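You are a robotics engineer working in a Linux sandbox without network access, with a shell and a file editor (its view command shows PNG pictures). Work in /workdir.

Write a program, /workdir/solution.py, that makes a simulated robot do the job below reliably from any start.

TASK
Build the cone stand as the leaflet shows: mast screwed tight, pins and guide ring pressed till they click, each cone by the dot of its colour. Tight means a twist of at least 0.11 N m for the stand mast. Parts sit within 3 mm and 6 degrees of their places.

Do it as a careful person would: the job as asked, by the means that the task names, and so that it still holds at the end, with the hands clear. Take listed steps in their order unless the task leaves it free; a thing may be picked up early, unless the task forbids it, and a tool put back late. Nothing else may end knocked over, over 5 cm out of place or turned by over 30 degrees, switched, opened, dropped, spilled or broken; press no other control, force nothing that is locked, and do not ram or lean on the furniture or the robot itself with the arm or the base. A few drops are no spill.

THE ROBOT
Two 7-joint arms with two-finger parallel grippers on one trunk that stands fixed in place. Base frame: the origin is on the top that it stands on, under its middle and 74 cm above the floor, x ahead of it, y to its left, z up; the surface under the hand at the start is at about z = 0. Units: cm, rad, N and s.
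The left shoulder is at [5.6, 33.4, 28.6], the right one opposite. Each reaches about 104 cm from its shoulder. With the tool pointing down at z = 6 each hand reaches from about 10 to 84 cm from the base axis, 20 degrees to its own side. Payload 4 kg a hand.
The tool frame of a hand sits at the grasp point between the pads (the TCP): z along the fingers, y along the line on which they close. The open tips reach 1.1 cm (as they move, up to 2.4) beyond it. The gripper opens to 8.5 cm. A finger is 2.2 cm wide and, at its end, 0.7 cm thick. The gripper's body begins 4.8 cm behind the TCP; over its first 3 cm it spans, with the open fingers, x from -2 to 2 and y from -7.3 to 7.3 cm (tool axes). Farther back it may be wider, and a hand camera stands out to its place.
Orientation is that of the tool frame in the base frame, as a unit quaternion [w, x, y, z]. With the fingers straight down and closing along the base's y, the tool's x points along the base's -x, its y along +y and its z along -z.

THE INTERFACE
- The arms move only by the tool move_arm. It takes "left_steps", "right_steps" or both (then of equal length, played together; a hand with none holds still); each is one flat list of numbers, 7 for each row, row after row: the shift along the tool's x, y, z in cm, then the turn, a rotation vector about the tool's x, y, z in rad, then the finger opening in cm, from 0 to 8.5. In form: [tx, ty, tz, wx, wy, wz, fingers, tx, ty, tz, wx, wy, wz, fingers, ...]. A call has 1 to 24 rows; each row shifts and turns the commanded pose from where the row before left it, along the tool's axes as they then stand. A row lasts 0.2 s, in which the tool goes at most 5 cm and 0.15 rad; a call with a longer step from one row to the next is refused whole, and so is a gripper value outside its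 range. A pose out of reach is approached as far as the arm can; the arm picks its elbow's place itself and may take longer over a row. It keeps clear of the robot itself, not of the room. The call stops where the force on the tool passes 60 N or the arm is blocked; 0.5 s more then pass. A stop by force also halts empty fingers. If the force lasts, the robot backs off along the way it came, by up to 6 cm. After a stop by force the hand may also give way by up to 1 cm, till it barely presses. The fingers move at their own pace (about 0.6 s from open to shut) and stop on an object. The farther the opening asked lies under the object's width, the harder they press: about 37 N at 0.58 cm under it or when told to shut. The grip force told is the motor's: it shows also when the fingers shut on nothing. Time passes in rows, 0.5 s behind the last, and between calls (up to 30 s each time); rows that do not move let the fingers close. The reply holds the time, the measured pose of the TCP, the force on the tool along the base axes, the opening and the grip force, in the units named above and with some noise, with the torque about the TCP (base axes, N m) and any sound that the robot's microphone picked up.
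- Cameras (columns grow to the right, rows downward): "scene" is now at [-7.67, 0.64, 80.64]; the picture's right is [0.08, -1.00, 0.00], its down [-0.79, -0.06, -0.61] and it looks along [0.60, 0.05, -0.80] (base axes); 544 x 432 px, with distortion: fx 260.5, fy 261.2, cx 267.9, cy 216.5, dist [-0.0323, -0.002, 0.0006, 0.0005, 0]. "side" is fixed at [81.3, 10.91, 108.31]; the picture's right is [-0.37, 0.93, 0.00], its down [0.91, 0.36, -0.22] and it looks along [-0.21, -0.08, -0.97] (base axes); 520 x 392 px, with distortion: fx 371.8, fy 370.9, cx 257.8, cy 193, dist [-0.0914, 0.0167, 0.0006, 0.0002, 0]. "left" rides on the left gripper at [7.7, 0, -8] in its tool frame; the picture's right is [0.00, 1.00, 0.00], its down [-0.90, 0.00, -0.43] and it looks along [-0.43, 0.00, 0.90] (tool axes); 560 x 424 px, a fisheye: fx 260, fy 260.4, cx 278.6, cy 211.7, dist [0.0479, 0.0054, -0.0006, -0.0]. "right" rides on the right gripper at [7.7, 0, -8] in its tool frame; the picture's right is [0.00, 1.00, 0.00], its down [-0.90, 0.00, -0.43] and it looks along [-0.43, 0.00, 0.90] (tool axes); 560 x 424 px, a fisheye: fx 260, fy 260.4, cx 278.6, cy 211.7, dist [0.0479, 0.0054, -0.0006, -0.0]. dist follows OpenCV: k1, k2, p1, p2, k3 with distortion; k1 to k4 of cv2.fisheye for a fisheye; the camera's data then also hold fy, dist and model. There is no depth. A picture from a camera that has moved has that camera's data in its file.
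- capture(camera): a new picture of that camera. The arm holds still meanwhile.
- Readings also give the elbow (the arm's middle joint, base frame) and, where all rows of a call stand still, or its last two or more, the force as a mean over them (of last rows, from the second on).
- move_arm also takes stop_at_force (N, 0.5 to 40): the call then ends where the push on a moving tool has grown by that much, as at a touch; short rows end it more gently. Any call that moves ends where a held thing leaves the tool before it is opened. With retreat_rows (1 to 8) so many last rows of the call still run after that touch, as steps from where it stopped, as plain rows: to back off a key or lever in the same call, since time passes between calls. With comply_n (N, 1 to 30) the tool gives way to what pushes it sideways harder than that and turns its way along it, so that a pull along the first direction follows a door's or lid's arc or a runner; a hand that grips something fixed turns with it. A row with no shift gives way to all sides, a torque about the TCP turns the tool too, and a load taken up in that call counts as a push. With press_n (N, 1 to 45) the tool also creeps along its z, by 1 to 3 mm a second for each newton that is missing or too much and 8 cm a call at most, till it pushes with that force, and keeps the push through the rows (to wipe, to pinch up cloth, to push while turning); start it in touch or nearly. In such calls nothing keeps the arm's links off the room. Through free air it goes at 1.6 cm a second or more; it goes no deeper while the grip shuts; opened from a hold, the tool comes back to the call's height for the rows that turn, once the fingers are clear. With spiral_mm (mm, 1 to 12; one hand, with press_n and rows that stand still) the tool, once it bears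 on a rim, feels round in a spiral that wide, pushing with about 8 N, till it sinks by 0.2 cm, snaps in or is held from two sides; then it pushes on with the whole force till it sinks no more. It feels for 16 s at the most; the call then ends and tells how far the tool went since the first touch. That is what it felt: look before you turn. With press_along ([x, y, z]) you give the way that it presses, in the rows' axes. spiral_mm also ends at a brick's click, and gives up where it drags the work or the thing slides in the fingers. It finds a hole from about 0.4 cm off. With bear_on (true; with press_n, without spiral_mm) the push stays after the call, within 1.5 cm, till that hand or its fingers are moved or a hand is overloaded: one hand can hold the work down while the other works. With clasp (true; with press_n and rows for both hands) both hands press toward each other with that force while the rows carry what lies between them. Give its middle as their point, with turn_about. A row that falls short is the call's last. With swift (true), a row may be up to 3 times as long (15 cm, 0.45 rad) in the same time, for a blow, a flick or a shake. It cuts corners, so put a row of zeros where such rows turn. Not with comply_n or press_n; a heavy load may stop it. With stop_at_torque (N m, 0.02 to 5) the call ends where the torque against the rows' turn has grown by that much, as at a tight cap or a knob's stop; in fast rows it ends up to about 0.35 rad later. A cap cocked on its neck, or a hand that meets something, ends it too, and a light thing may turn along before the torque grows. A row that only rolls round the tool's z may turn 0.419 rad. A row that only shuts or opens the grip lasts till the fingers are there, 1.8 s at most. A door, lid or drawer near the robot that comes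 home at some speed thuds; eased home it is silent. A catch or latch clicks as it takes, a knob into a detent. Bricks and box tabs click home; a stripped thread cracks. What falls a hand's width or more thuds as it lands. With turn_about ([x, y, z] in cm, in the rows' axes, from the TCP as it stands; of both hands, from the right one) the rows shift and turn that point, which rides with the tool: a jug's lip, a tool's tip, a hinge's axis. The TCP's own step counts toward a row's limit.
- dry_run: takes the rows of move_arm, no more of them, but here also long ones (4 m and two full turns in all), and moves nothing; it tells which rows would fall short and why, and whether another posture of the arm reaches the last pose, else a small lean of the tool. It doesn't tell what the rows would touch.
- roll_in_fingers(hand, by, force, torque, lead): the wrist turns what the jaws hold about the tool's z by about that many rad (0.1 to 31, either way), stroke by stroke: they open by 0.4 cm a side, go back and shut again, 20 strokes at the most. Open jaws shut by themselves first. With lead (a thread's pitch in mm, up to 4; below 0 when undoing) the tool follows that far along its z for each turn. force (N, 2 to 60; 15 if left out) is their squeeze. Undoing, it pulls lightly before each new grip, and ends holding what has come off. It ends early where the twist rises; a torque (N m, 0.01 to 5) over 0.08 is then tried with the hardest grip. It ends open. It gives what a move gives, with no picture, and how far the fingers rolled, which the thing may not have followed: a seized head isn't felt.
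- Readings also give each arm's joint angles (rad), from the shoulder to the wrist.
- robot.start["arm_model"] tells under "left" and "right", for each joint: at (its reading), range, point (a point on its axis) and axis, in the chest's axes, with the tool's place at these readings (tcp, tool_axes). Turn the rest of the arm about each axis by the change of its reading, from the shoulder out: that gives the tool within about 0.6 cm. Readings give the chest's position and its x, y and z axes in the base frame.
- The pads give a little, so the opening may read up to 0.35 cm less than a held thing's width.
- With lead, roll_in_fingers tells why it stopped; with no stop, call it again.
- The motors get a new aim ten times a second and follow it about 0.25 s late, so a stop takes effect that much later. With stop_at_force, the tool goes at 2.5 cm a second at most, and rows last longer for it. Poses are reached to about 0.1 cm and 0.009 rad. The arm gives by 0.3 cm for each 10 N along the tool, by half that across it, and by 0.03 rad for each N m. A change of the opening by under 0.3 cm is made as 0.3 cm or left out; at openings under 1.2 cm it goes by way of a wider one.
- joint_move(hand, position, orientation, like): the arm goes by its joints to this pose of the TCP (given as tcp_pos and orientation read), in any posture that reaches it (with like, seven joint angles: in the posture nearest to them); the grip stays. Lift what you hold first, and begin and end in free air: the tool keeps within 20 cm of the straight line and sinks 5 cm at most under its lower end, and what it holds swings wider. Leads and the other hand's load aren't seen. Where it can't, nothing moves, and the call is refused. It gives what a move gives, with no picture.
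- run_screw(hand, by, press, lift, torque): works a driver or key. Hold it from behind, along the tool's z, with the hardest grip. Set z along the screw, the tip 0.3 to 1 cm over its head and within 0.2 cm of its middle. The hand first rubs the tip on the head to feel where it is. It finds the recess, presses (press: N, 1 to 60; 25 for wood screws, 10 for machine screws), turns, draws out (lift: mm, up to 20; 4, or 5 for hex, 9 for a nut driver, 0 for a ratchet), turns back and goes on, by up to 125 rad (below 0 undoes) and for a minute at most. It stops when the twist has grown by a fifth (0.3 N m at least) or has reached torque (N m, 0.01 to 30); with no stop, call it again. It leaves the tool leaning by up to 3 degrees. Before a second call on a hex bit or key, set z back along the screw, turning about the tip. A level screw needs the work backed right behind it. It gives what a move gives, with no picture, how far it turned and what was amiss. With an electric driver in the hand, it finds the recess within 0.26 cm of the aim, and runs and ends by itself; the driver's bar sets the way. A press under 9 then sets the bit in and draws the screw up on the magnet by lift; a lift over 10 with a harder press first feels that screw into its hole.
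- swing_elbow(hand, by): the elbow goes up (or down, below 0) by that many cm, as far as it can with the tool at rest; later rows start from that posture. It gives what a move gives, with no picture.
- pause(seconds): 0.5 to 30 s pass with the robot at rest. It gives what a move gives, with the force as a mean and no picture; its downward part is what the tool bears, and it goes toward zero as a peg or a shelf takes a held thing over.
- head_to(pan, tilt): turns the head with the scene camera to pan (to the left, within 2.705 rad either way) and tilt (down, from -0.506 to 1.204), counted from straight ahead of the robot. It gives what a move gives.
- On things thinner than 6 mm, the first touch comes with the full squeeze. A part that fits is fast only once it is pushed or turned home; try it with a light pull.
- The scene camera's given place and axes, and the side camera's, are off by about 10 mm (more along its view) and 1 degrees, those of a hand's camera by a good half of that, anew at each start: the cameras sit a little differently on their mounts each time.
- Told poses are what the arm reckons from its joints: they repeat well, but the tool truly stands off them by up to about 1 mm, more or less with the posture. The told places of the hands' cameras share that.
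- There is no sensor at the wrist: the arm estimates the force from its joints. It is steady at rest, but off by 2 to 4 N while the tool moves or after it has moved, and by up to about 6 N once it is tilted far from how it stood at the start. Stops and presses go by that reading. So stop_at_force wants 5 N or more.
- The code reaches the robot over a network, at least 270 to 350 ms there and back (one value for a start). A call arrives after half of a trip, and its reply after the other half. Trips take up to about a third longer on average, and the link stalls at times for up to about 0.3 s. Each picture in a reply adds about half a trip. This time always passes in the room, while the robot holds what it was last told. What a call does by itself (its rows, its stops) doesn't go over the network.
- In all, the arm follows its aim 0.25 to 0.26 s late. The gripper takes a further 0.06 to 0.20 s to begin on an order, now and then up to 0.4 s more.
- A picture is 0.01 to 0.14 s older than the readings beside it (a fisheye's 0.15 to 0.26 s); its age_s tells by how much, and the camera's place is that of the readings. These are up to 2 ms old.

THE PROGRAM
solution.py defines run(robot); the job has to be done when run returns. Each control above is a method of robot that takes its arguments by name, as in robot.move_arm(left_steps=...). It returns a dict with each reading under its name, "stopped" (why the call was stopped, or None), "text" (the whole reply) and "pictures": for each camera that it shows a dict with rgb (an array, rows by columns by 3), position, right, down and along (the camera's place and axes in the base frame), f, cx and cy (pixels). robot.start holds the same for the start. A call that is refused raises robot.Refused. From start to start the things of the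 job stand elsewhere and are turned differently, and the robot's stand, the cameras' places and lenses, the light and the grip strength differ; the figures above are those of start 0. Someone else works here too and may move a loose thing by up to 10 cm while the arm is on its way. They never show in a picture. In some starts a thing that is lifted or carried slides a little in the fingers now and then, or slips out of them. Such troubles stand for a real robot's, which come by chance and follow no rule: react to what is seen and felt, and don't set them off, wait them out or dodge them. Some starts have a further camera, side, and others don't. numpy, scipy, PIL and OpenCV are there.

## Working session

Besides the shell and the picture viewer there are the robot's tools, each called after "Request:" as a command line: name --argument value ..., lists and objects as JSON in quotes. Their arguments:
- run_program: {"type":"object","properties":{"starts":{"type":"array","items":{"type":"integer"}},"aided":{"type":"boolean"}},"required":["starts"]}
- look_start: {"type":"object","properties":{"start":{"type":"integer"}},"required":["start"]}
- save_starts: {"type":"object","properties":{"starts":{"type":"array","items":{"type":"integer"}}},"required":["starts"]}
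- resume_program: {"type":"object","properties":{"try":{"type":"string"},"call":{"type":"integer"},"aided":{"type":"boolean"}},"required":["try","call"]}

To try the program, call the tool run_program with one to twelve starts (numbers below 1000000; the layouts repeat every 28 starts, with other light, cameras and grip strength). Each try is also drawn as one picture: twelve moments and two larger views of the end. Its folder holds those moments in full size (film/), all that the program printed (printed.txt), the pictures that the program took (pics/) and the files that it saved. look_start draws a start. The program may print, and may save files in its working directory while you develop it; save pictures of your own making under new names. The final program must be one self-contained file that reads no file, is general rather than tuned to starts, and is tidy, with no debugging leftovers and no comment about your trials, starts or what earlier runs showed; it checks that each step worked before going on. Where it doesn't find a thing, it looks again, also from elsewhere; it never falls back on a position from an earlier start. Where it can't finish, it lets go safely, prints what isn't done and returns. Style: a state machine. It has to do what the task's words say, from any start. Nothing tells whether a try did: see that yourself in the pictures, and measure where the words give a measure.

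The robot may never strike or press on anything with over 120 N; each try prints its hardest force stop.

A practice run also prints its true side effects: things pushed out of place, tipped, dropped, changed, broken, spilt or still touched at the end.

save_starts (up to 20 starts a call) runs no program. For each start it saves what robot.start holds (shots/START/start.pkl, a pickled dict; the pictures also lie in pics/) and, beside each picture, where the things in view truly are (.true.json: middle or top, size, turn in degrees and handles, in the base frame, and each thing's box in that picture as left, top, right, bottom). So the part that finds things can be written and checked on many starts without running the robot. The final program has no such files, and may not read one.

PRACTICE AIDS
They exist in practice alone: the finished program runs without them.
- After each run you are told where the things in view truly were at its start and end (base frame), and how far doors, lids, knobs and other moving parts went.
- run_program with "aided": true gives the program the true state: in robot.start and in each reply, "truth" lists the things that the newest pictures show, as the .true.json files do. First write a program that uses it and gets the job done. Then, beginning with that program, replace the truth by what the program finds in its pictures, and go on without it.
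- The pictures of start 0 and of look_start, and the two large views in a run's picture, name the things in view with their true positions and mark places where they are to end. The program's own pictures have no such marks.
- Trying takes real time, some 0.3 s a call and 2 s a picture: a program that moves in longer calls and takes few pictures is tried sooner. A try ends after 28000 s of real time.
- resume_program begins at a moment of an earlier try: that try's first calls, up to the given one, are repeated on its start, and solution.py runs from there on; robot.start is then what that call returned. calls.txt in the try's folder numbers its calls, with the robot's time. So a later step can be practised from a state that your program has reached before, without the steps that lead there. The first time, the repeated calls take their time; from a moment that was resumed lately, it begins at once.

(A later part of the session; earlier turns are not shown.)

View /workdir/m_scene.png

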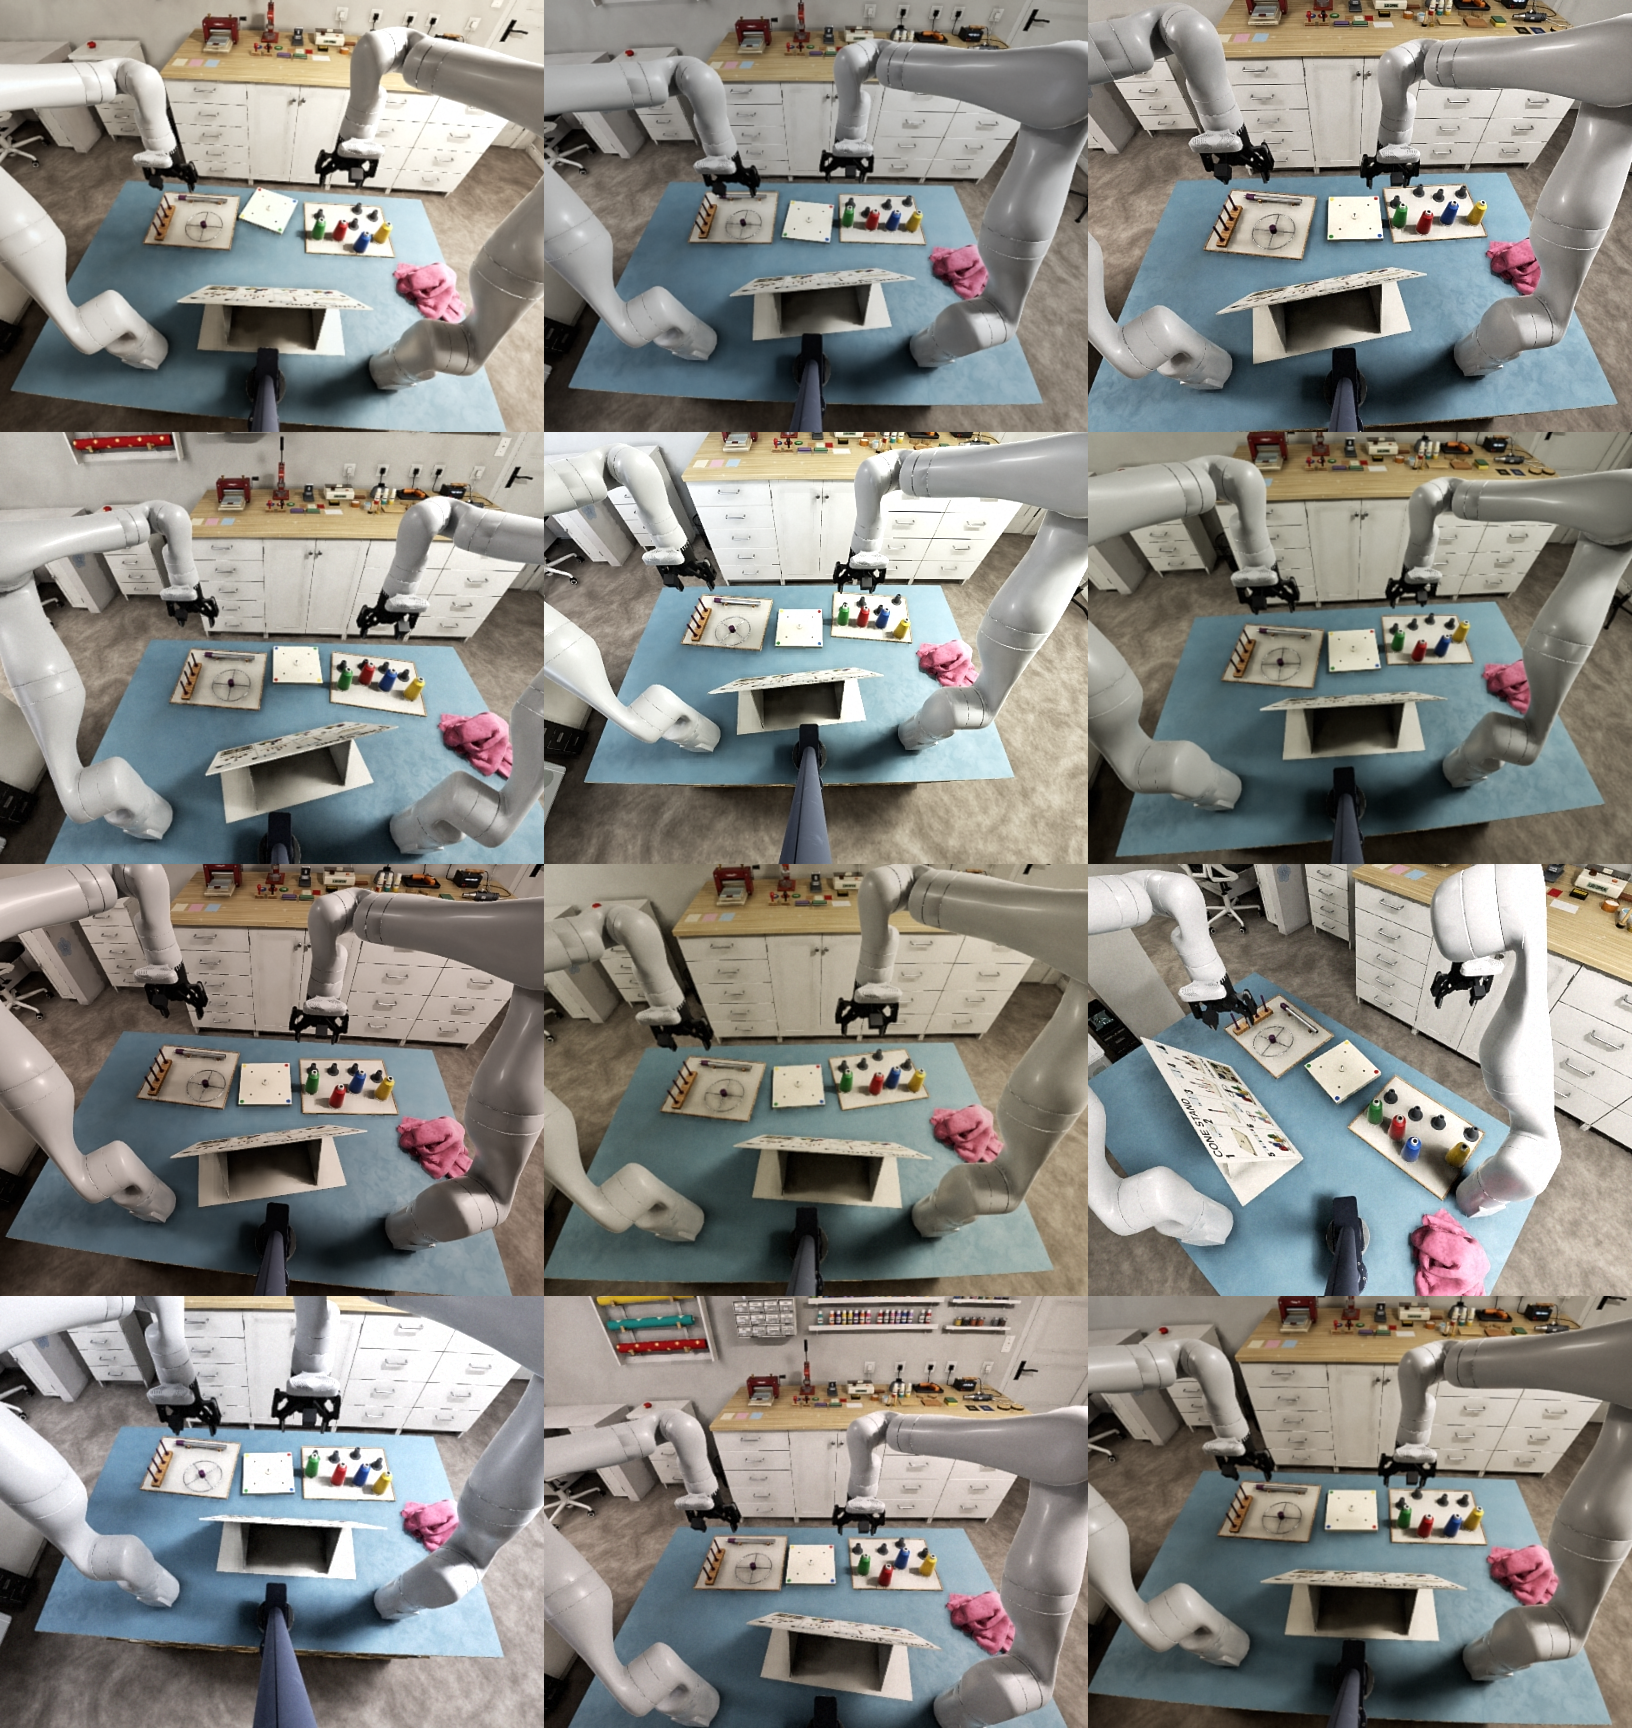

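```bash
cd /workdir; grep -o '{"name": "leaflet[^}]*}' shots/*/pics/*.true.json | head; cat > lib0.py <<'E'
import numpy as np, cv2, pickle
from scipy.spatial.transform import Rotation as Rot

def quat_R(q): return Rot.from_quat([q[1],q[2],q[3],q[0]]).as_matrix()
def R_quat(R):
    q=Rot.from_matrix(R).as_quat(); return [float(q[3]),float(q[0]),float(q[1]),float(q[2])]
def rot(axis,a): return Rot.from_rotvec(np.array(axis,float)/np.linalg.norm(axis)*a).as_matrix()
DOWN=np.diag([-1.,1,-1])
def down(yaw=0,pitch=0): return rot([0,0,1],yaw)@rot([0,1,0],pitch)@DOWN
CAM=np.array([7.7,0,-8.])
class Rig:
    def __init__(s,robot):
        s.r=robot; s.last=robot.start; s.n=0
        s.grip={h:8.5 for h in('left','right')}
    def pose(s,h): return np.array(s.last[h+'_tcp_pos'],float),quat_R(s.last[h+'_orientation'])
    def rows(s,h,p,R,grip,v=4.5,w=0.14):
        p0,R0=s.pose(h)
        rv=Rot.from_matrix(R0.T@R).as_rotvec()
        n=max(1,int(np.ceil(max(np.linalg.norm(p-p0)/v,np.linalg.norm(rv)/w))))
        out=[]
        for i in range(n):
            Ri=R0@Rot.from_rotvec(rv*i/n).as_matrix()
            out.append([*(Ri.T@(p-p0)/n),*(rv/n),grip])
        return out
    def go(s,h,p,R=None,grip=None,v=4.5,w=0.14,**kw):
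        if R is None: R=s.pose(h)[1]
        if grip is not None: s.grip[h]=grip
        rows=s.rows(h,np.array(p,float),R,s.grip[h],v,w)
        for i in range(0,len(rows),24):
            s.last=s.r.move_arm(**{h+'_steps':[float(x) for r in rows[i:i+24] for x in r]},**kw)
            if s.last['stopped']: print('STOP',s.last['stopped']); break
        return s.last
    def snap(s,c,name):
        r=s.r.capture(camera=c)
        pic=r['pictures'][c]
        pickle.dump((pic,{k:v for k,v in r.items() if k!='pictures'}),open(name+'.pkl','wb'))
        cv2.imwrite(name+'.png',pic['rgb'][:,:,::-1])
        return pic
E
cat lib0.py > solution.py; cat >> solution.py <<'E'
def run(robot):
    g=Rig(robot)
    r=g.go('left',[45,34,30],down(0)); print(r['text'], list(r['pictures']))
    h='right'
    g.go(h,[50,-10,30],down(1.5))
    R=down(3.1,-0.6)
    g.go(h,[45,-5,28],down(3.0))
    r=g.go(h,np.array([47,-2,30])-R@CAM,R); print(r['text'])
    g.snap(h,'leaf_a')
    R=down(3.1,-0.75)
    for i,(y,z) in enumerate([(-12,24),(-2,24),(8,24),(8,17),(-2,17),(-12,17)]):
        r=g.go(h,np.array([41+(24-z)*0.3,y,z])-R@CAM,R); print(r['right_tcp_pos'])
        g.snap(h,f'leaf_{i}')
    g.go(h,[45,-12,30],down(3.0))
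    g.go(h,[45,-12,30],down(1.5))
    g.go(h,[45,-12,30],down(0))
    g.go(h,[58,3,12],down(0)); g.snap(h,'base_a')
    g.go(h,[58,3,5.5],down(0)); g.snap(h,'base_b')
    g.go(h,[58,3,20],down(0))
    g.go(h,[52,-27,20],down(0)); g.snap(h,'cones_a')
    g.go(h,[50,-27,14],down(0)); g.snap(h,'cones_b')
    g.go(h,[60,-23,14],down(0))
    g.go(h,[62,-23,8],down(0)); g.snap(h,'cones_c')
    g.go(h,[62,-23,25],down(0))
    h='left'
    g.go(h,[50,27,8],down(0)); g.snap(h,'ring_a')
    g.go(h,[62,27,8],down(0)); g.snap(h,'mast_a')
    g.go(h,[62,27,15],down(0)); 
    g.go(h,[50,42,14],down(0)); g.snap(h,'pins_a')
    g.go(h,[50,33,14],down(1.57)); 
    g.go(h,[50,36,8],down(1.57,-0.3)); g.snap(h,'pins_b')
    g.go(h,[50,33,20],down(0)); 
E
```

```text
(no output)
```

```bash
cd /workdir; sed -i 's/g.go(h,\[50,-10,30\],down(1.5))/g.go(h,[50,-10,30],down(-1.5))/; s/down(3.1,/down(-3.1,/g; s/down(3.0)/down(-3.0)/g; s/\[45,-12,30\],down(1.5)/[45,-12,30],down(-1.5)/' solution.py; tail -32 solution.py | head -16
```

```text
def run(robot):
    g=Rig(robot)
    r=g.go('left',[45,34,30],down(0)); print(r['text'], list(r['pictures']))
    h='right'
    g.go(h,[50,-10,30],down(-1.5))
    R=down(-3.1,-0.6)
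    g.go(h,[45,-5,28],down(-3.0))
    r=g.go(h,np.array([47,-2,30])-R@CAM,R); print(r['text'])
    g.snap(h,'leaf_a')
    R=down(-3.1,-0.75)
    for i,(y,z) in enumerate([(-12,24),(-2,24),(8,24),(8,17),(-2,17),(-12,17)]):
        r=g.go(h,np.array([41+(24-z)*0.3,y,z])-R@CAM,R); print(r['right_tcp_pos'])
        g.snap(h,f'leaf_{i}')
    g.go(h,[45,-12,30],down(-3.0))
    g.go(h,[45,-12,30],down(-1.5))
    g.go(h,[45,-12,30],down(0))
```

Request:
run_program --starts '[0]'

```text
start 0: the program ran to its end; ended at 69 s after 44 calls; force stops 0; side effects: none; picture: runs/003_start0/film.png
truly, at the start (base frame, cm): cone stand base middle [60.1, 3.2, 1.7], turned 160.0 degrees; cone holder middle [60.1, -38.5, 2.6], turned 1.0 degrees; red rayon cone middle [49.3, -23.4, 5.5], turned 1.0 degrees; cone holder middle [63.2, -32.6, 2.6], turned -176.0 degrees; yellow rayon cone middle [49.6, -39.0, 5.5], turned 1.0 degrees; cone holder middle [55.1, -30.0, 2.6], turned 36.0 degrees; green rayon cone middle [49.2, -15.6, 5.5], turned 1.0 degrees; cone holder middle [58.5, -16.9, 2.6], turned 168.0 degrees; blue rayon cone middle [44.8, -30.7, 5.5], turned -144.0 degrees; spool pin middle [56.5, 42.5, 5.2], turned 0.0 degrees; spool pin middle [52.3, 42.5, 5.2], turned 0.0 degrees; spool pin middle [48.1, 42.5, 5.2], turned 0.0 degrees; spool pin middle [43.9, 42.5, 5.2], turned 0.0 degrees; stand mast middle [62.6, 31.1, 2.1], turned -180.0 degrees; guide ring middle [50.0, 27.5, 1.8], turned 0.0 degrees; stand parts tray middle [53.5, 32.0, 1.0], turned 90.0 degrees
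truly, at the end (base frame, cm): cone stand base middle [60.1, 3.2, 1.7], turned 160.0 degrees; cone holder middle [60.1, -38.5, 2.6], turned 1.0 degrees; red rayon cone middle [49.3, -23.4, 5.5], turned 1.0 degrees; cone holder middle [63.2, -32.6, 2.6], turned -176.0 degrees; yellow rayon cone middle [49.6, -39.0, 5.5], turned 1.0 degrees; cone holder middle [55.1, -30.0, 2.6], turned 36.0 degrees; green rayon cone middle [49.2, -15.6, 5.5], turned 1.0 degrees; cone holder middle [58.5, -16.9, 2.6], turned 168.0 degrees; blue rayon cone middle [44.8, -30.7, 5.5], turned -144.0 degrees; spool pin middle [56.5, 42.5, 5.2], turned 0.0 degrees; spool pin middle [52.3, 42.5, 5.2], turned 0.0 degrees; spool pin middle [48.1, 42.5, 5.2], turned 0.0 degrees; spool pin middle [43.9, 42.5, 5.2], turned 0.0 degrees; stand mast middle [62.6, 31.1, 2.1], turned -180.0 degrees; guide ring middle [50.0, 27.5, 1.8], turned 0.0 degrees; stand parts tray middle [53.5, 32.0, 1.0], turned 90.0 degrees
time_s: 1.1
left_tcp_pos: [45.03, 34.01, 30.1]
left_orientation: [0.002, 0.0, 1.0, -0.002]
left_contact_force: [0.4, -1.1, 0.2]
left_torque: [0.22, -0.01, 0.02]
left_opening: 8.52
left_grasp_force: 0.2
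left_joint angles: [-0.88, 0.483, -1.283, 1.614, 0.468, 1.396, 2.686]
left_elbow: [17.4, 48.3, 66.11]
right_tcp_pos: [43.13, -15.93, 34.06]
right_orientation: [-0.001, 0.0, 1.0, 0.0]
right_contact_force: [0.0, 0.1, 0.0]
right_torque: [-0.01, 0.0, 0.0]
right_opening: 8.52
right_grasp_force: 0.0
right_joint angles: [-0.127, 0.321, -0.777, 1.461, 0.223, 1.45, 2.492]
right_elbow: [18.71, -35.39, 68.61]
left joints allow a turn about the tool's z of: [1.047, -6.283]
chest position: [-0.01, 0.0, 28.57]
chest axes: [[1.0, 0.0, 0.0], [0.0, 1.0, 0.0], [0.0, 0.0, 1.0]]
head pan, tilt: [0.077, 0.92] []
time_s: 9.3
left_tcp_pos: [45.06, 34.01, 30.01]
left_orientation: [0.001, 0.0, 1.0, 0.0]
left_contact_force: [0.5, -1.2, 0.5]
left_torque: [0.25, 0.02, 0.02]
left_opening: 8.52
left_grasp_force: 0.0
left_joint angles: [-0.876, 0.483, -1.281, 1.616, 0.469, 1.396, 2.683]
left_elbow: [17.39, 48.3, 66.09]
right_tcp_pos: [36.13, -2.4, 27.82]
right_orientation: [0.006, 0.956, 0.022, -0.293]
right_contact_force: [0.2, 2.9, 0.6]
right_torque: [-0.43, -0.26, 0.47]
right_opening: 8.52
right_grasp_force: 0.0
right_joint angles: [0.506, 0.688, -0.15, 1.14, -0.236, 1.817, -0.6]
right_elbow: [29.6, -20.51, 61.11]
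right joints allow a turn about the tool's z of: [2.793, -4.538]
chest position: [-0.01, 0.0, 28.57]
chest axes: [[1.0, 0.0, 0.0], [0.0, 1.0, 0.0], [0.0, 0.0, 1.0]]
head pan, tilt: [0.077, 0.92]
[29.81, -12.49, 23.34]
[30.05, -2.52, 23.4]
[29.77, 7.58, 23.37]
[32.01, 7.62, 16.52]
[32.03, -2.52, 16.36]
[32.01, -12.44, 16.28]
```

```bash
cd /workdir; ls runs/003_start0 runs/003_start0/*/ | head -80; cat runs/003_start0/calls.txt | head -20; cat > mont.py <<'E'
import sys,cv2,numpy as np
# mont.py out cols scale files...
out,cols,sc=sys.argv[1],int(sys.argv[2]),float(sys.argv[3])
ims=[cv2.resize(cv2.imread(f),None,fx=sc,fy=sc,interpolation=cv2.INTER_CUBIC if sc>1 else cv2.INTER_AREA) for f in sys.argv[4:]]
H=max(i.shape[0] for i in ims);W=max(i.shape[1] for i in ims)
ims=[cv2.copyMakeBorder(i,0,H-i.shape[0],0,W-i.shape[1],0) for i in ims]
while len(ims)%cols: ims.append(np.zeros_like(ims[0]))
cv2.imwrite(out,np.vstack([np.hstack(ims[i:i+cols]) for i in range(0,len(ims),cols)]))
E
python3 mont.py v.png 1 2.5 runs/003_start0/leaf_a.png
```

```text
runs/003_start0:
base_a.pkl
base_a.png
base_b.pkl
base_b.png
calls.txt
cones_a.pkl
cones_a.png
cones_b.pkl
cones_b.png
cones_c.pkl
cones_c.png
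film
film.png
leaf_0.pkl
leaf_0.png
leaf_1.pkl
leaf_1.png
leaf_2.pkl
leaf_2.png
leaf_3.pkl
leaf_3.png
leaf_4.pkl
leaf_4.png
leaf_5.pkl
leaf_5.png
leaf_a.pkl
leaf_a.png
mast_a.pkl
mast_a.png
pics
pins_a.pkl
pins_a.png
pins_b.pkl
pins_b.png
printed.txt
ring_a.pkl
ring_a.png
solution.py

runs/003_start0/film/:
00_0s.png
01_7s.png
02_14s.png
03_19s.png
04_26s.png
05_32s.png
06_43s.png
07_49s.png
08_54s.png
09_59s.png
10_65s.png
11_69s.png

runs/003_start0/pics/:
000_left.json
000_left.png
000_right.json
000_right.png
000_scene.json
000_scene.png
000_side.json
000_side.png
006_right.json
006_right.png
008_right.json
008_right.png
011_right.json
011_right.png
013_right.json
013_right.png
015_right.json
015_right.png
018_right.json
018_right.png
020_right.json
020_right.png
027_right.json
027_right.png
030_right.json
1 1.1 s move_arm
2 4.4 s move_arm
3 7.4 s move_arm
4 9.3 s move_arm
5 9.6 s capture
6 11.3 s move_arm
7 11.7 s capture
8 14.1 s move_arm
9 14.5 s capture
10 16.3 s move_arm
11 16.7 s capture
12 18.8 s move_arm
13 19.2 s capture
14 20.9 s move_arm
15 21.2 s capture
16 23.6 s move_arm
17 23.9 s capture
18 26.3 s move_arm
19 29.3 s move_arm
20 32.4 s move_arm
```

View /workdir/v.png

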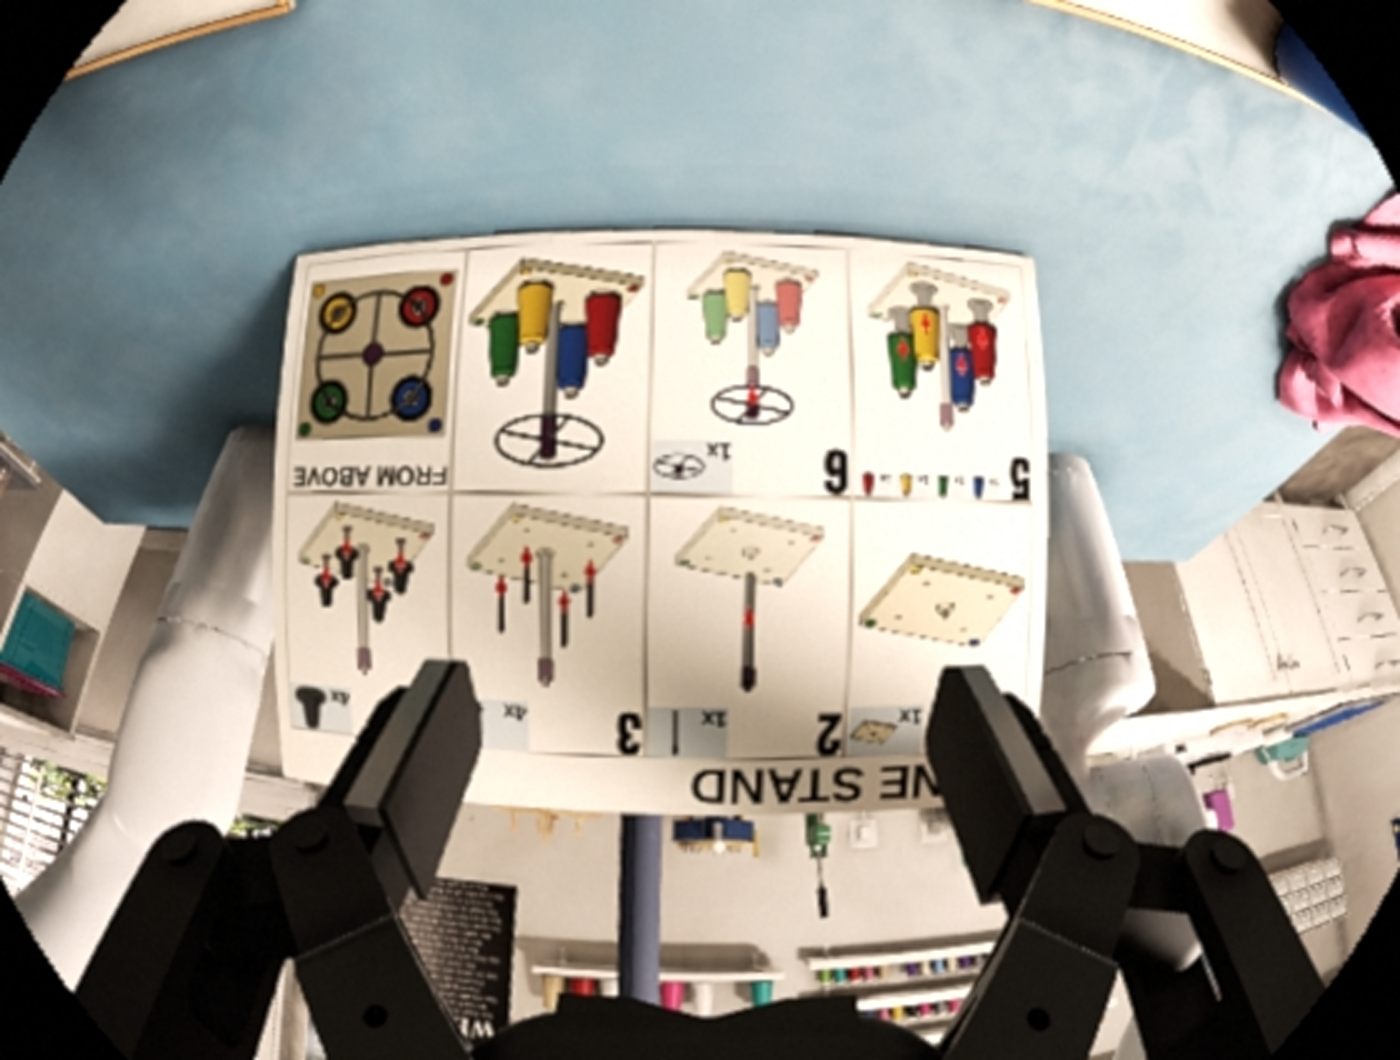

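```bash
cd /workdir; python3 -c "
import cv2,numpy as np
d='runs/003_start0/'
ims=[cv2.resize(cv2.imread(d+f'leaf_{i}.png')[::-1,::-1][60:400,80:480],None,fx=2,fy=2,interpolation=cv2.INTER_CUBIC) for i in (0,2,5,3)]
cv2.imwrite('v.png',np.vstack([np.hstack(ims[:2]),np.hstack(ims[2:])]))
"; d=runs/003_start0; python3 mont.py v2.png 2 1.6 $d/base_a.png $d/base_b.png $d/cones_b.png $d/cones_c.png;  python3 mont.py v3.png 2 1.6 $d/ring_a.png $d/mast_a.png $d/pins_a.png $d/pins_b.png
```

```text
(no output)
```

View /workdir/v.png

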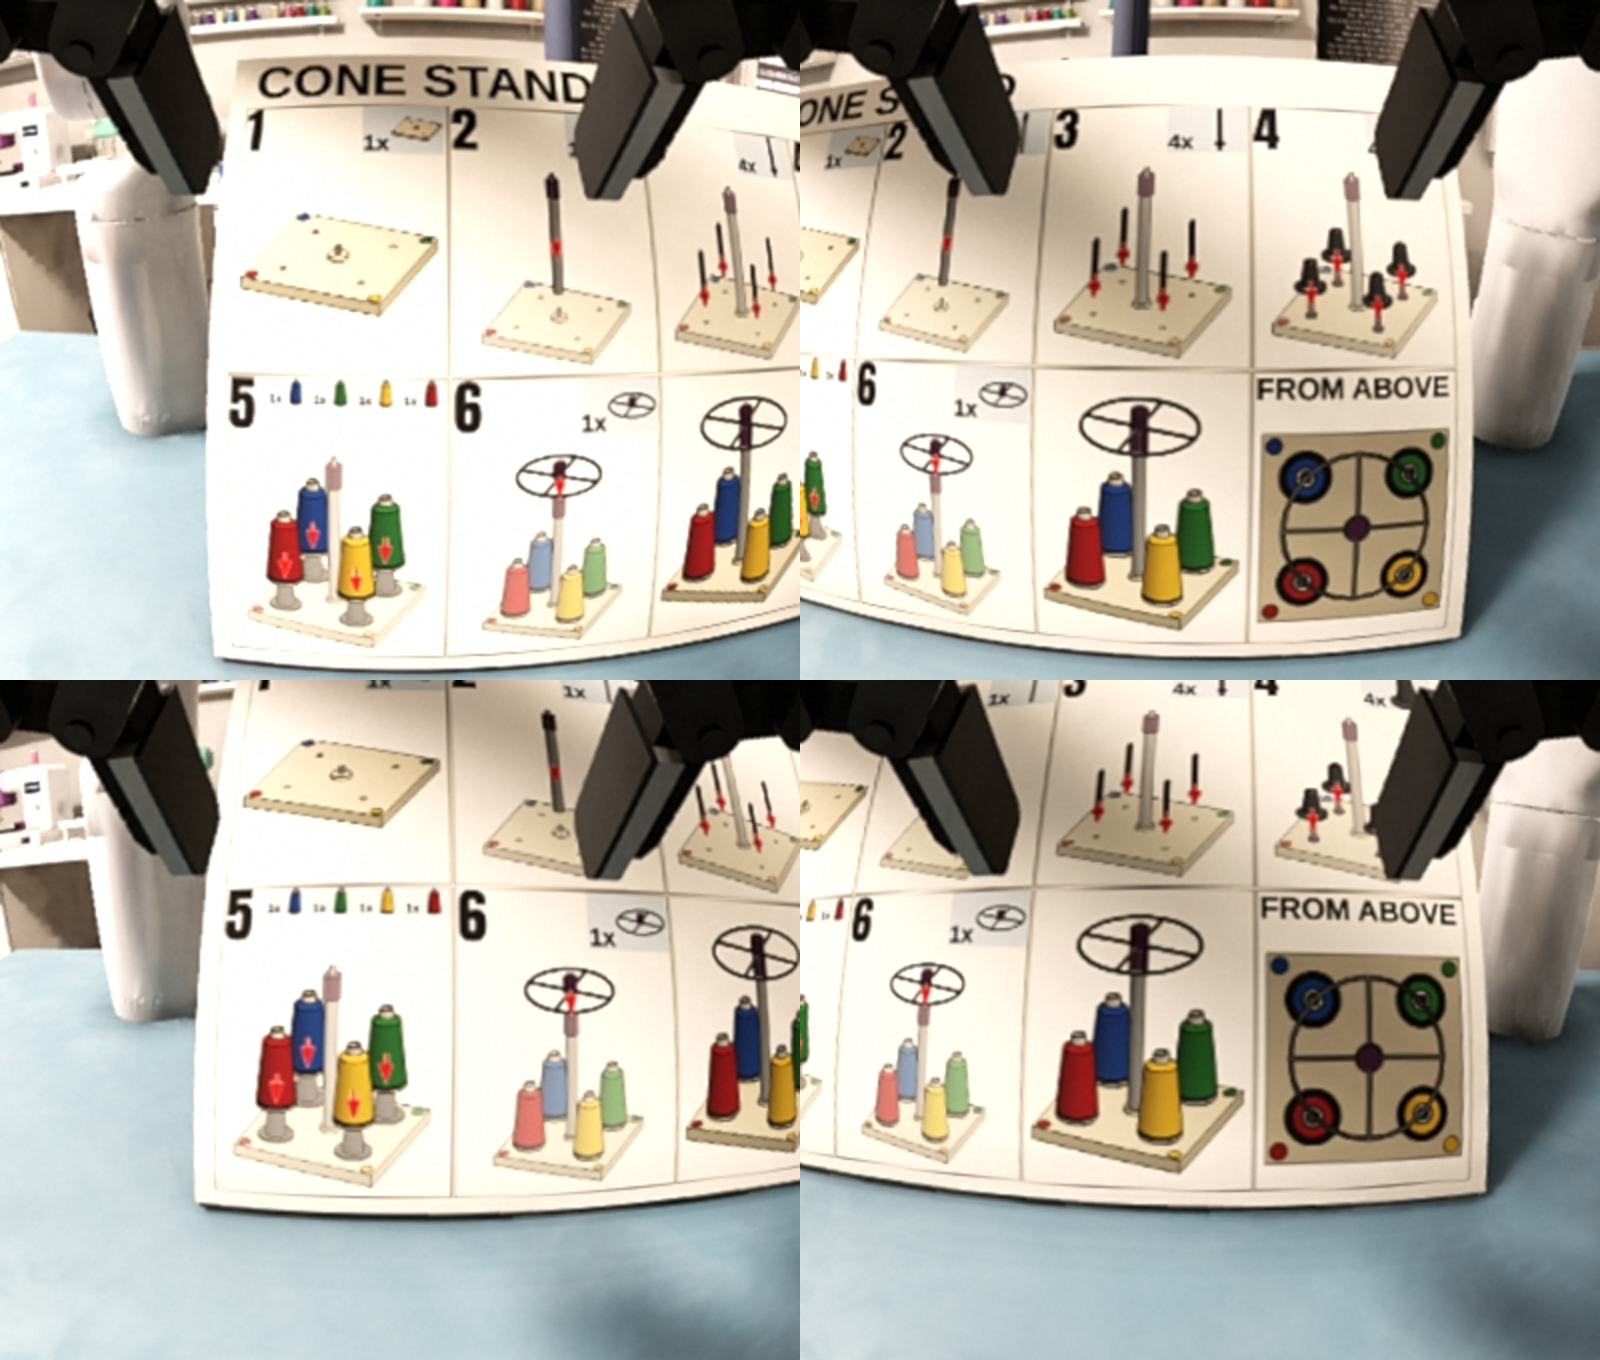

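View /workdir/v2.png

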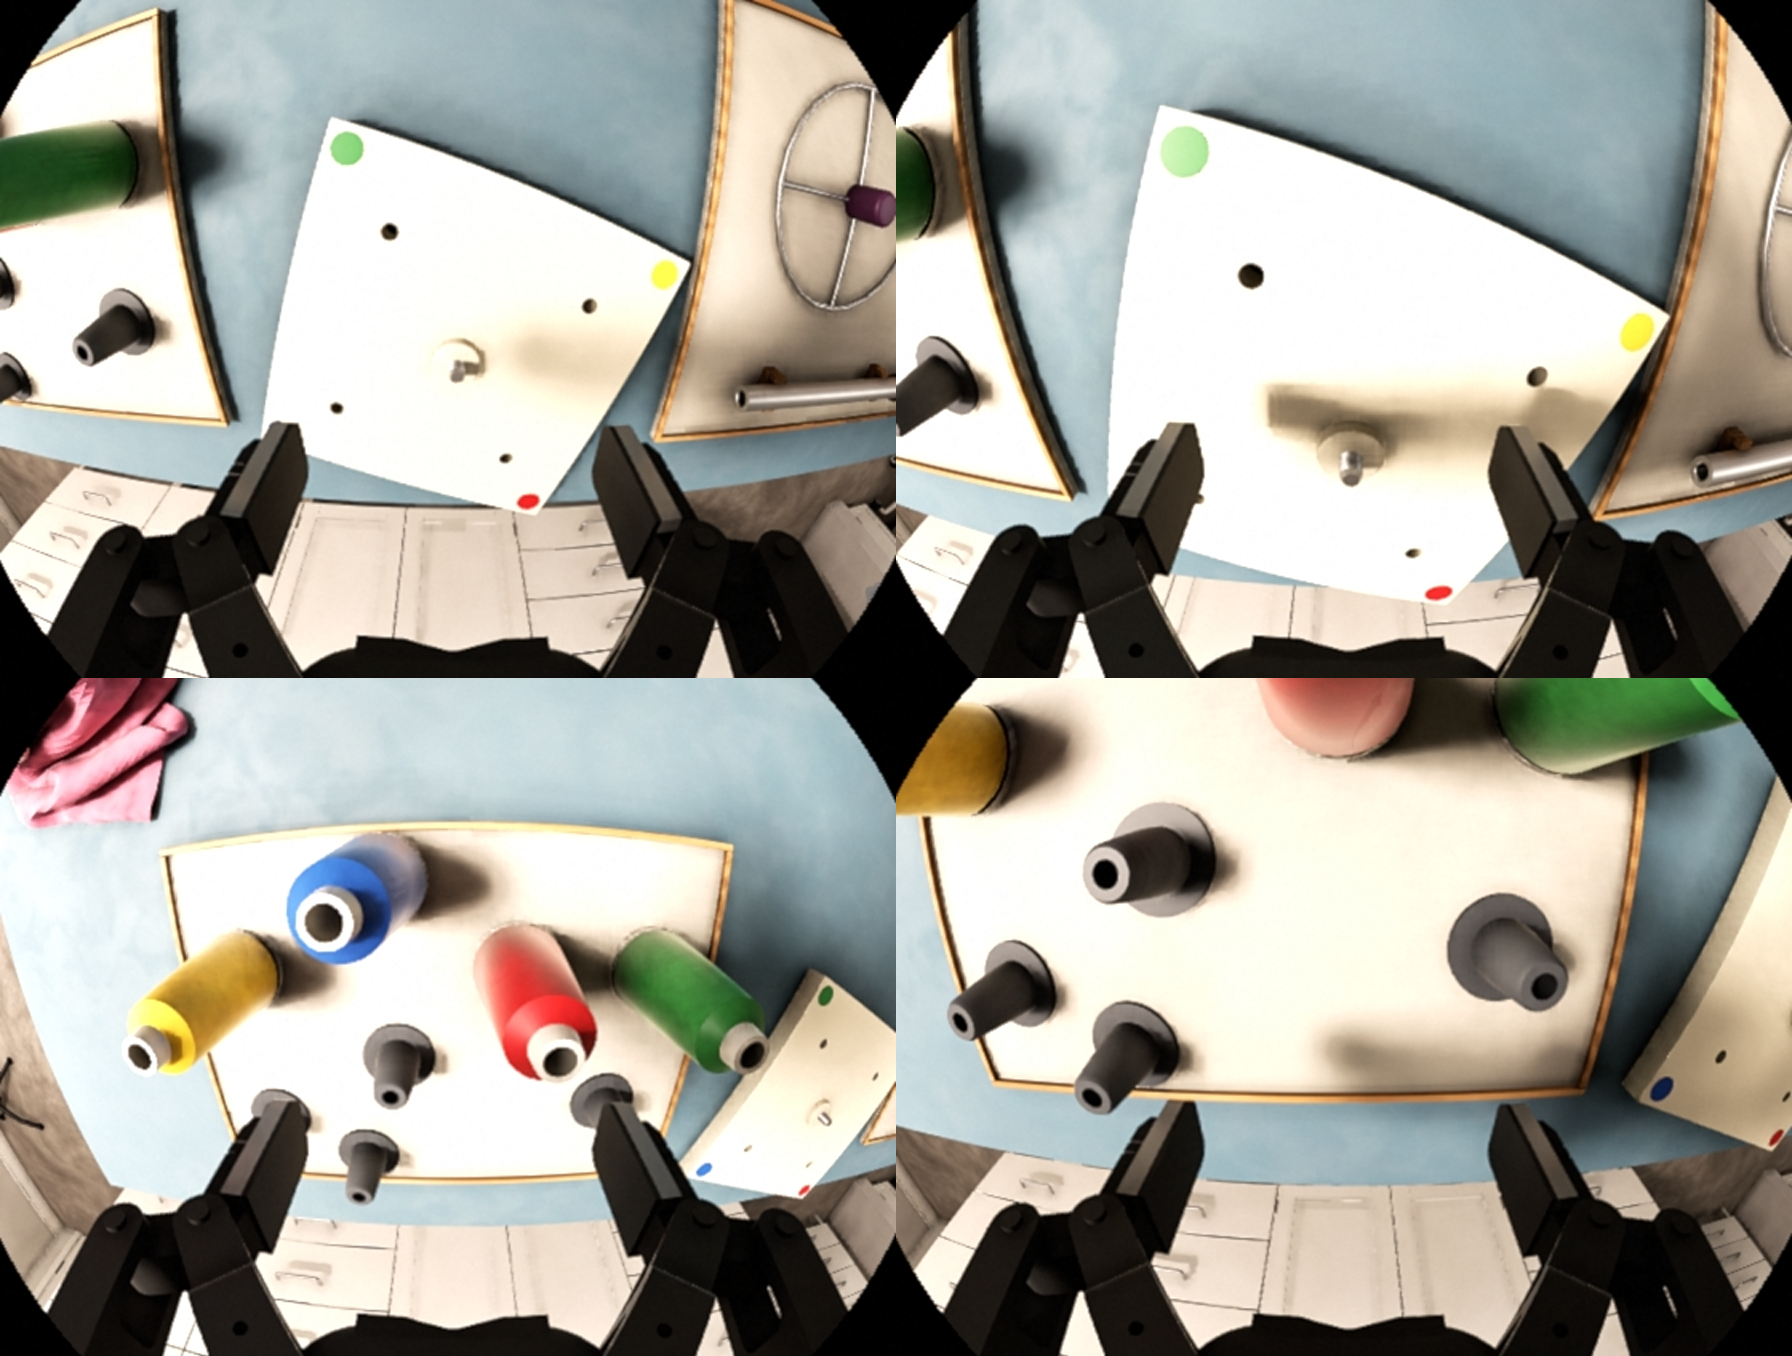

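View /workdir/v3.png

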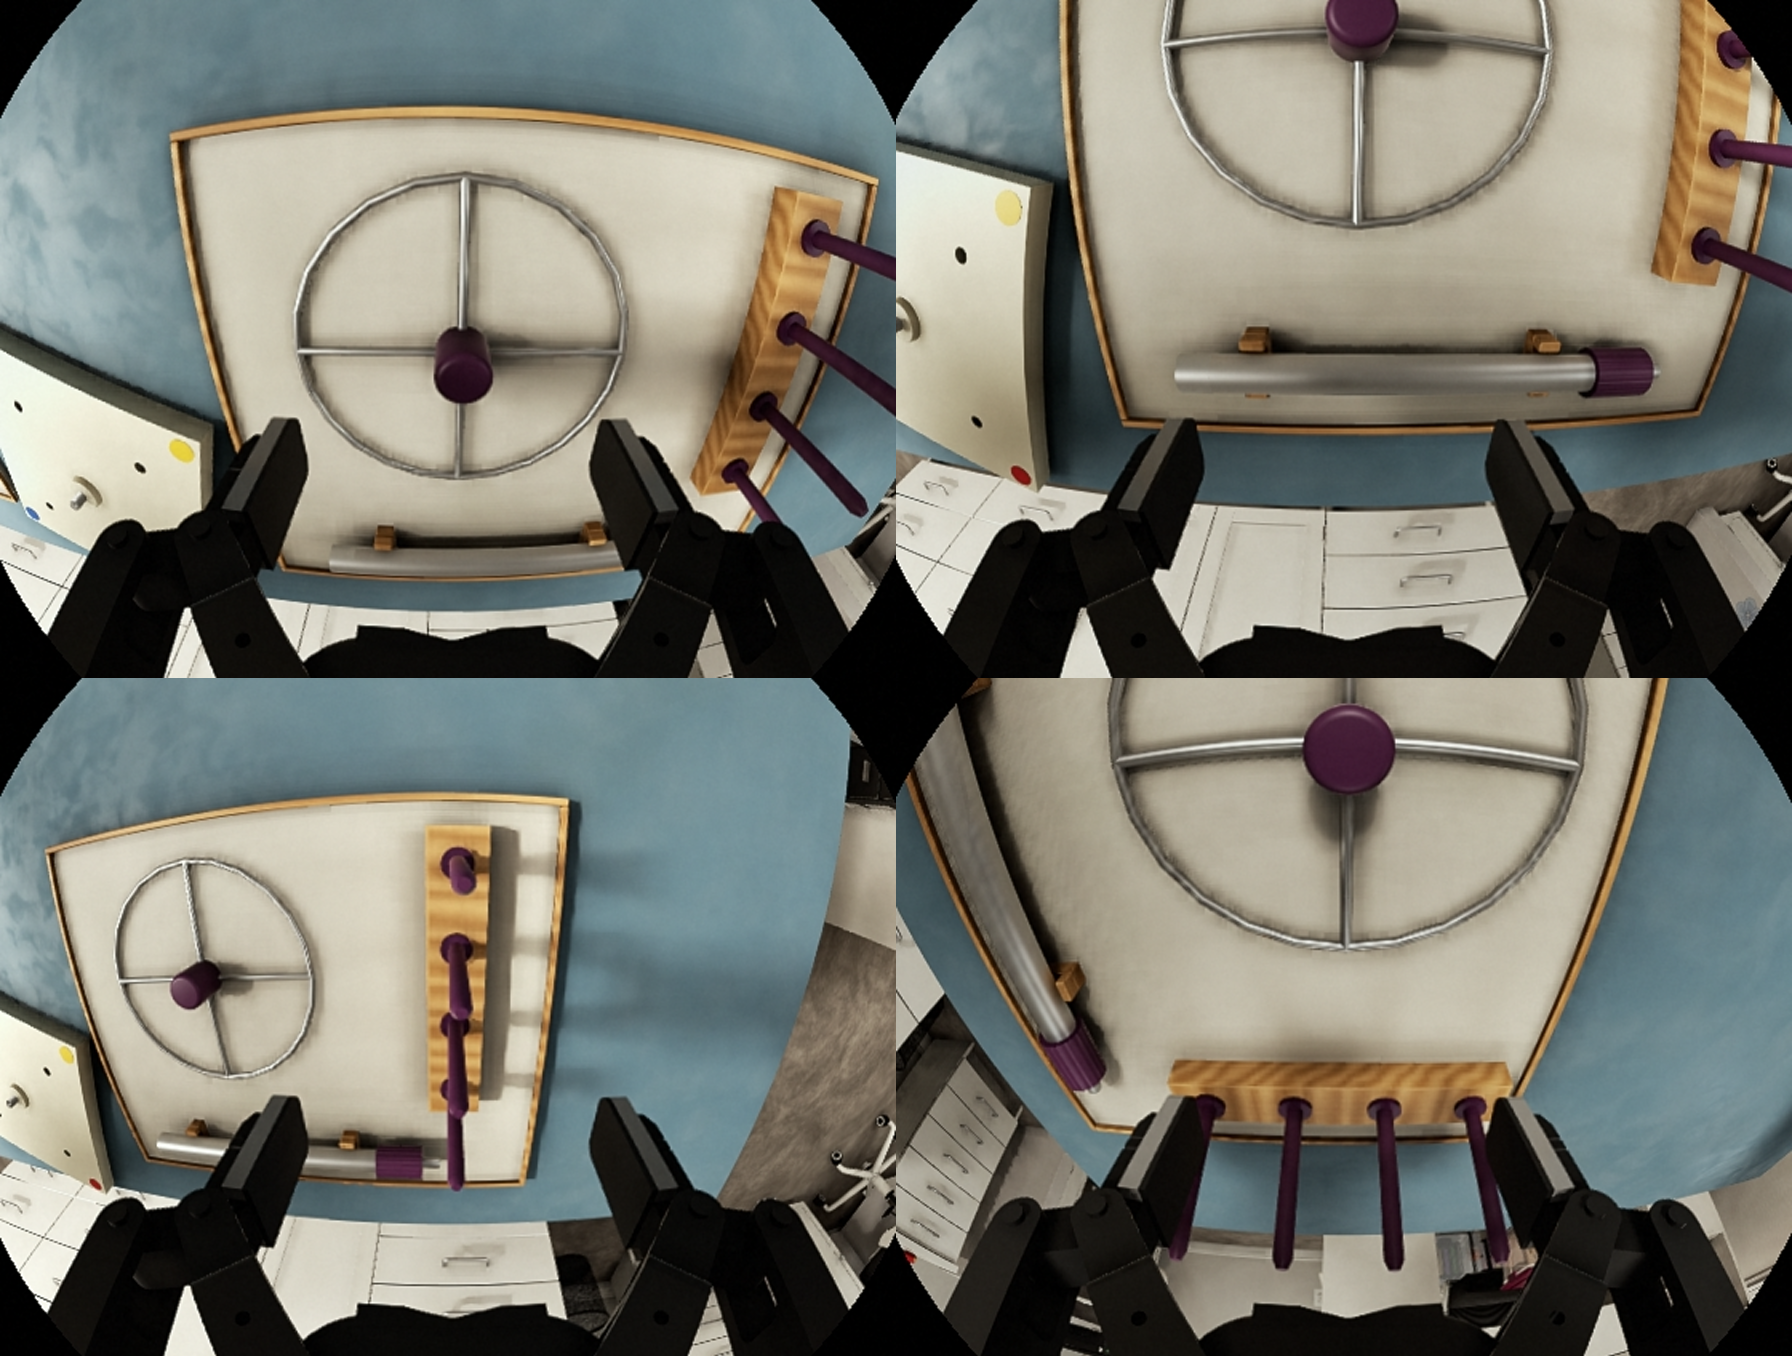

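```bash
cd /workdir; python3 - <<'E'
s=open('lib0.py').read()
s=s.replace("""        for i in range(0,len(rows),24):""","""        rows+= [[0]*6+[s.grip[h]]]*settle
        for i in range(0,len(rows),24):""").replace("v=4.5,w=0.14,**kw):\n        if R","v=4.5,w=0.14,settle=2,**kw):\n        if R")
s+='''
    def yawto(s,h,p,y0,y1,pitch=0):
        n=int(abs(y1-y0)/2.0)+1
        for i in range(1,n+1): s.go(h,p,down(y0+(y1-y0)*i/n,pitch if i==n else 0))
    def brief(s,h,tag=''):
        r=s.last
        print(tag,r['time_s'],r[h+'_tcp_pos'],'F',r[h+'_contact_force'],'T',r[h+'_torque'],'op',r[h+'_opening'],r[h+'_grasp_force'],r['stopped'],[l for l in r['text'].split('\\n') if not l.startswith(('left','right','chest','head','time'))])
'''
open('lib0.py','w').write(s)
E
cat lib0.py > solution.py; cat >> solution.py <<'E'
def run(robot):
    g=Rig(robot)
    B=np.array([60.1,3.2,2])
    for h,sg,home in (('right',-1,[45,-25,30]),('left',1,[45,30,30])):
        y0=0
        for i,(y,z,p) in enumerate([(0,10,0),(0,18,0),(1.2,12,0),(2.4,12,0),(3.3,10,0),(3.3,16,0.3),(1.5,10,-0.35),(0,10,-0.35),(0,14,0.35)]):
            R=down(sg*y,p)
            ax=R@np.array([-0.33,0,0.94])
            cam=B-ax*(z+8)
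            g.yawto(h,cam-R@CAM,y0,sg*y,p); y0=sg*y
            g.snap(h,f'cal_{h}_{i}')
        g.go(h,home,down(0))
    # right camera looks sideways to +y, level
    RS=rot([1,0,0],np.pi/2-0.445)@down(np.pi/2)
    g.go('right',[45,-15,30],down(-1.5))
    RS=down(-np.pi/2,np.pi/2+0.2)
    RS=down(-np.pi/2,1.4)
    g.go('right',np.array([50,-5,34])-RS@CAM,RS); g.brief('right')
    print(g.last['text'])
    # pin
    h='left'
    g.go(h,[43.9,42.5,14],down(np.pi/2),grip=3)
    g.go(h,[43.9,42.5,8.5]); g.snap(h,'pin_pre')
    g.go(h,[43.9,42.5,8.5],grip=0,settle=4); g.brief(h,'pin grip'); g.snap(h,'pin_grip')
    g.go(h,[43.9,42.5,15],v=1.5); g.brief(h,'pin up'); g.snap(h,'pin_up')
    g.go(h,[50,20,30]);  g.snap('right','pin_show0')
    g.go(h,[50,15,30],down(0));  g.snap('right','pin_show1')
    g.go(h,[50,20,30],down(np.pi/2))
    g.go(h,[43.9,42.5,15]); g.go(h,[43.9,42.5,8.5],v=1,stop_at_force=8); g.brief(h,'pin back')
    g.go(h,g.pose(h)[0],grip=3,settle=3)
    g.go(h,[43.9,42.5,18]);
E
python3 - <<'E'
import sys; sys.path.insert(0,'/workdir')
from lib0 import *
R=down(-np.pi/2,1.4); print(R.round(2), (R@[-0.43,0,0.9]).round(2), (np.array([50,-5,34])-R@CAM).round(1))
E
```

```text
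[[-0.    1.   -0.  ]
 [ 0.17  0.    0.99]
 [ 0.99  0.   -0.17]] [-0.    0.81 -0.58] [50.   1.6 25.1]
```

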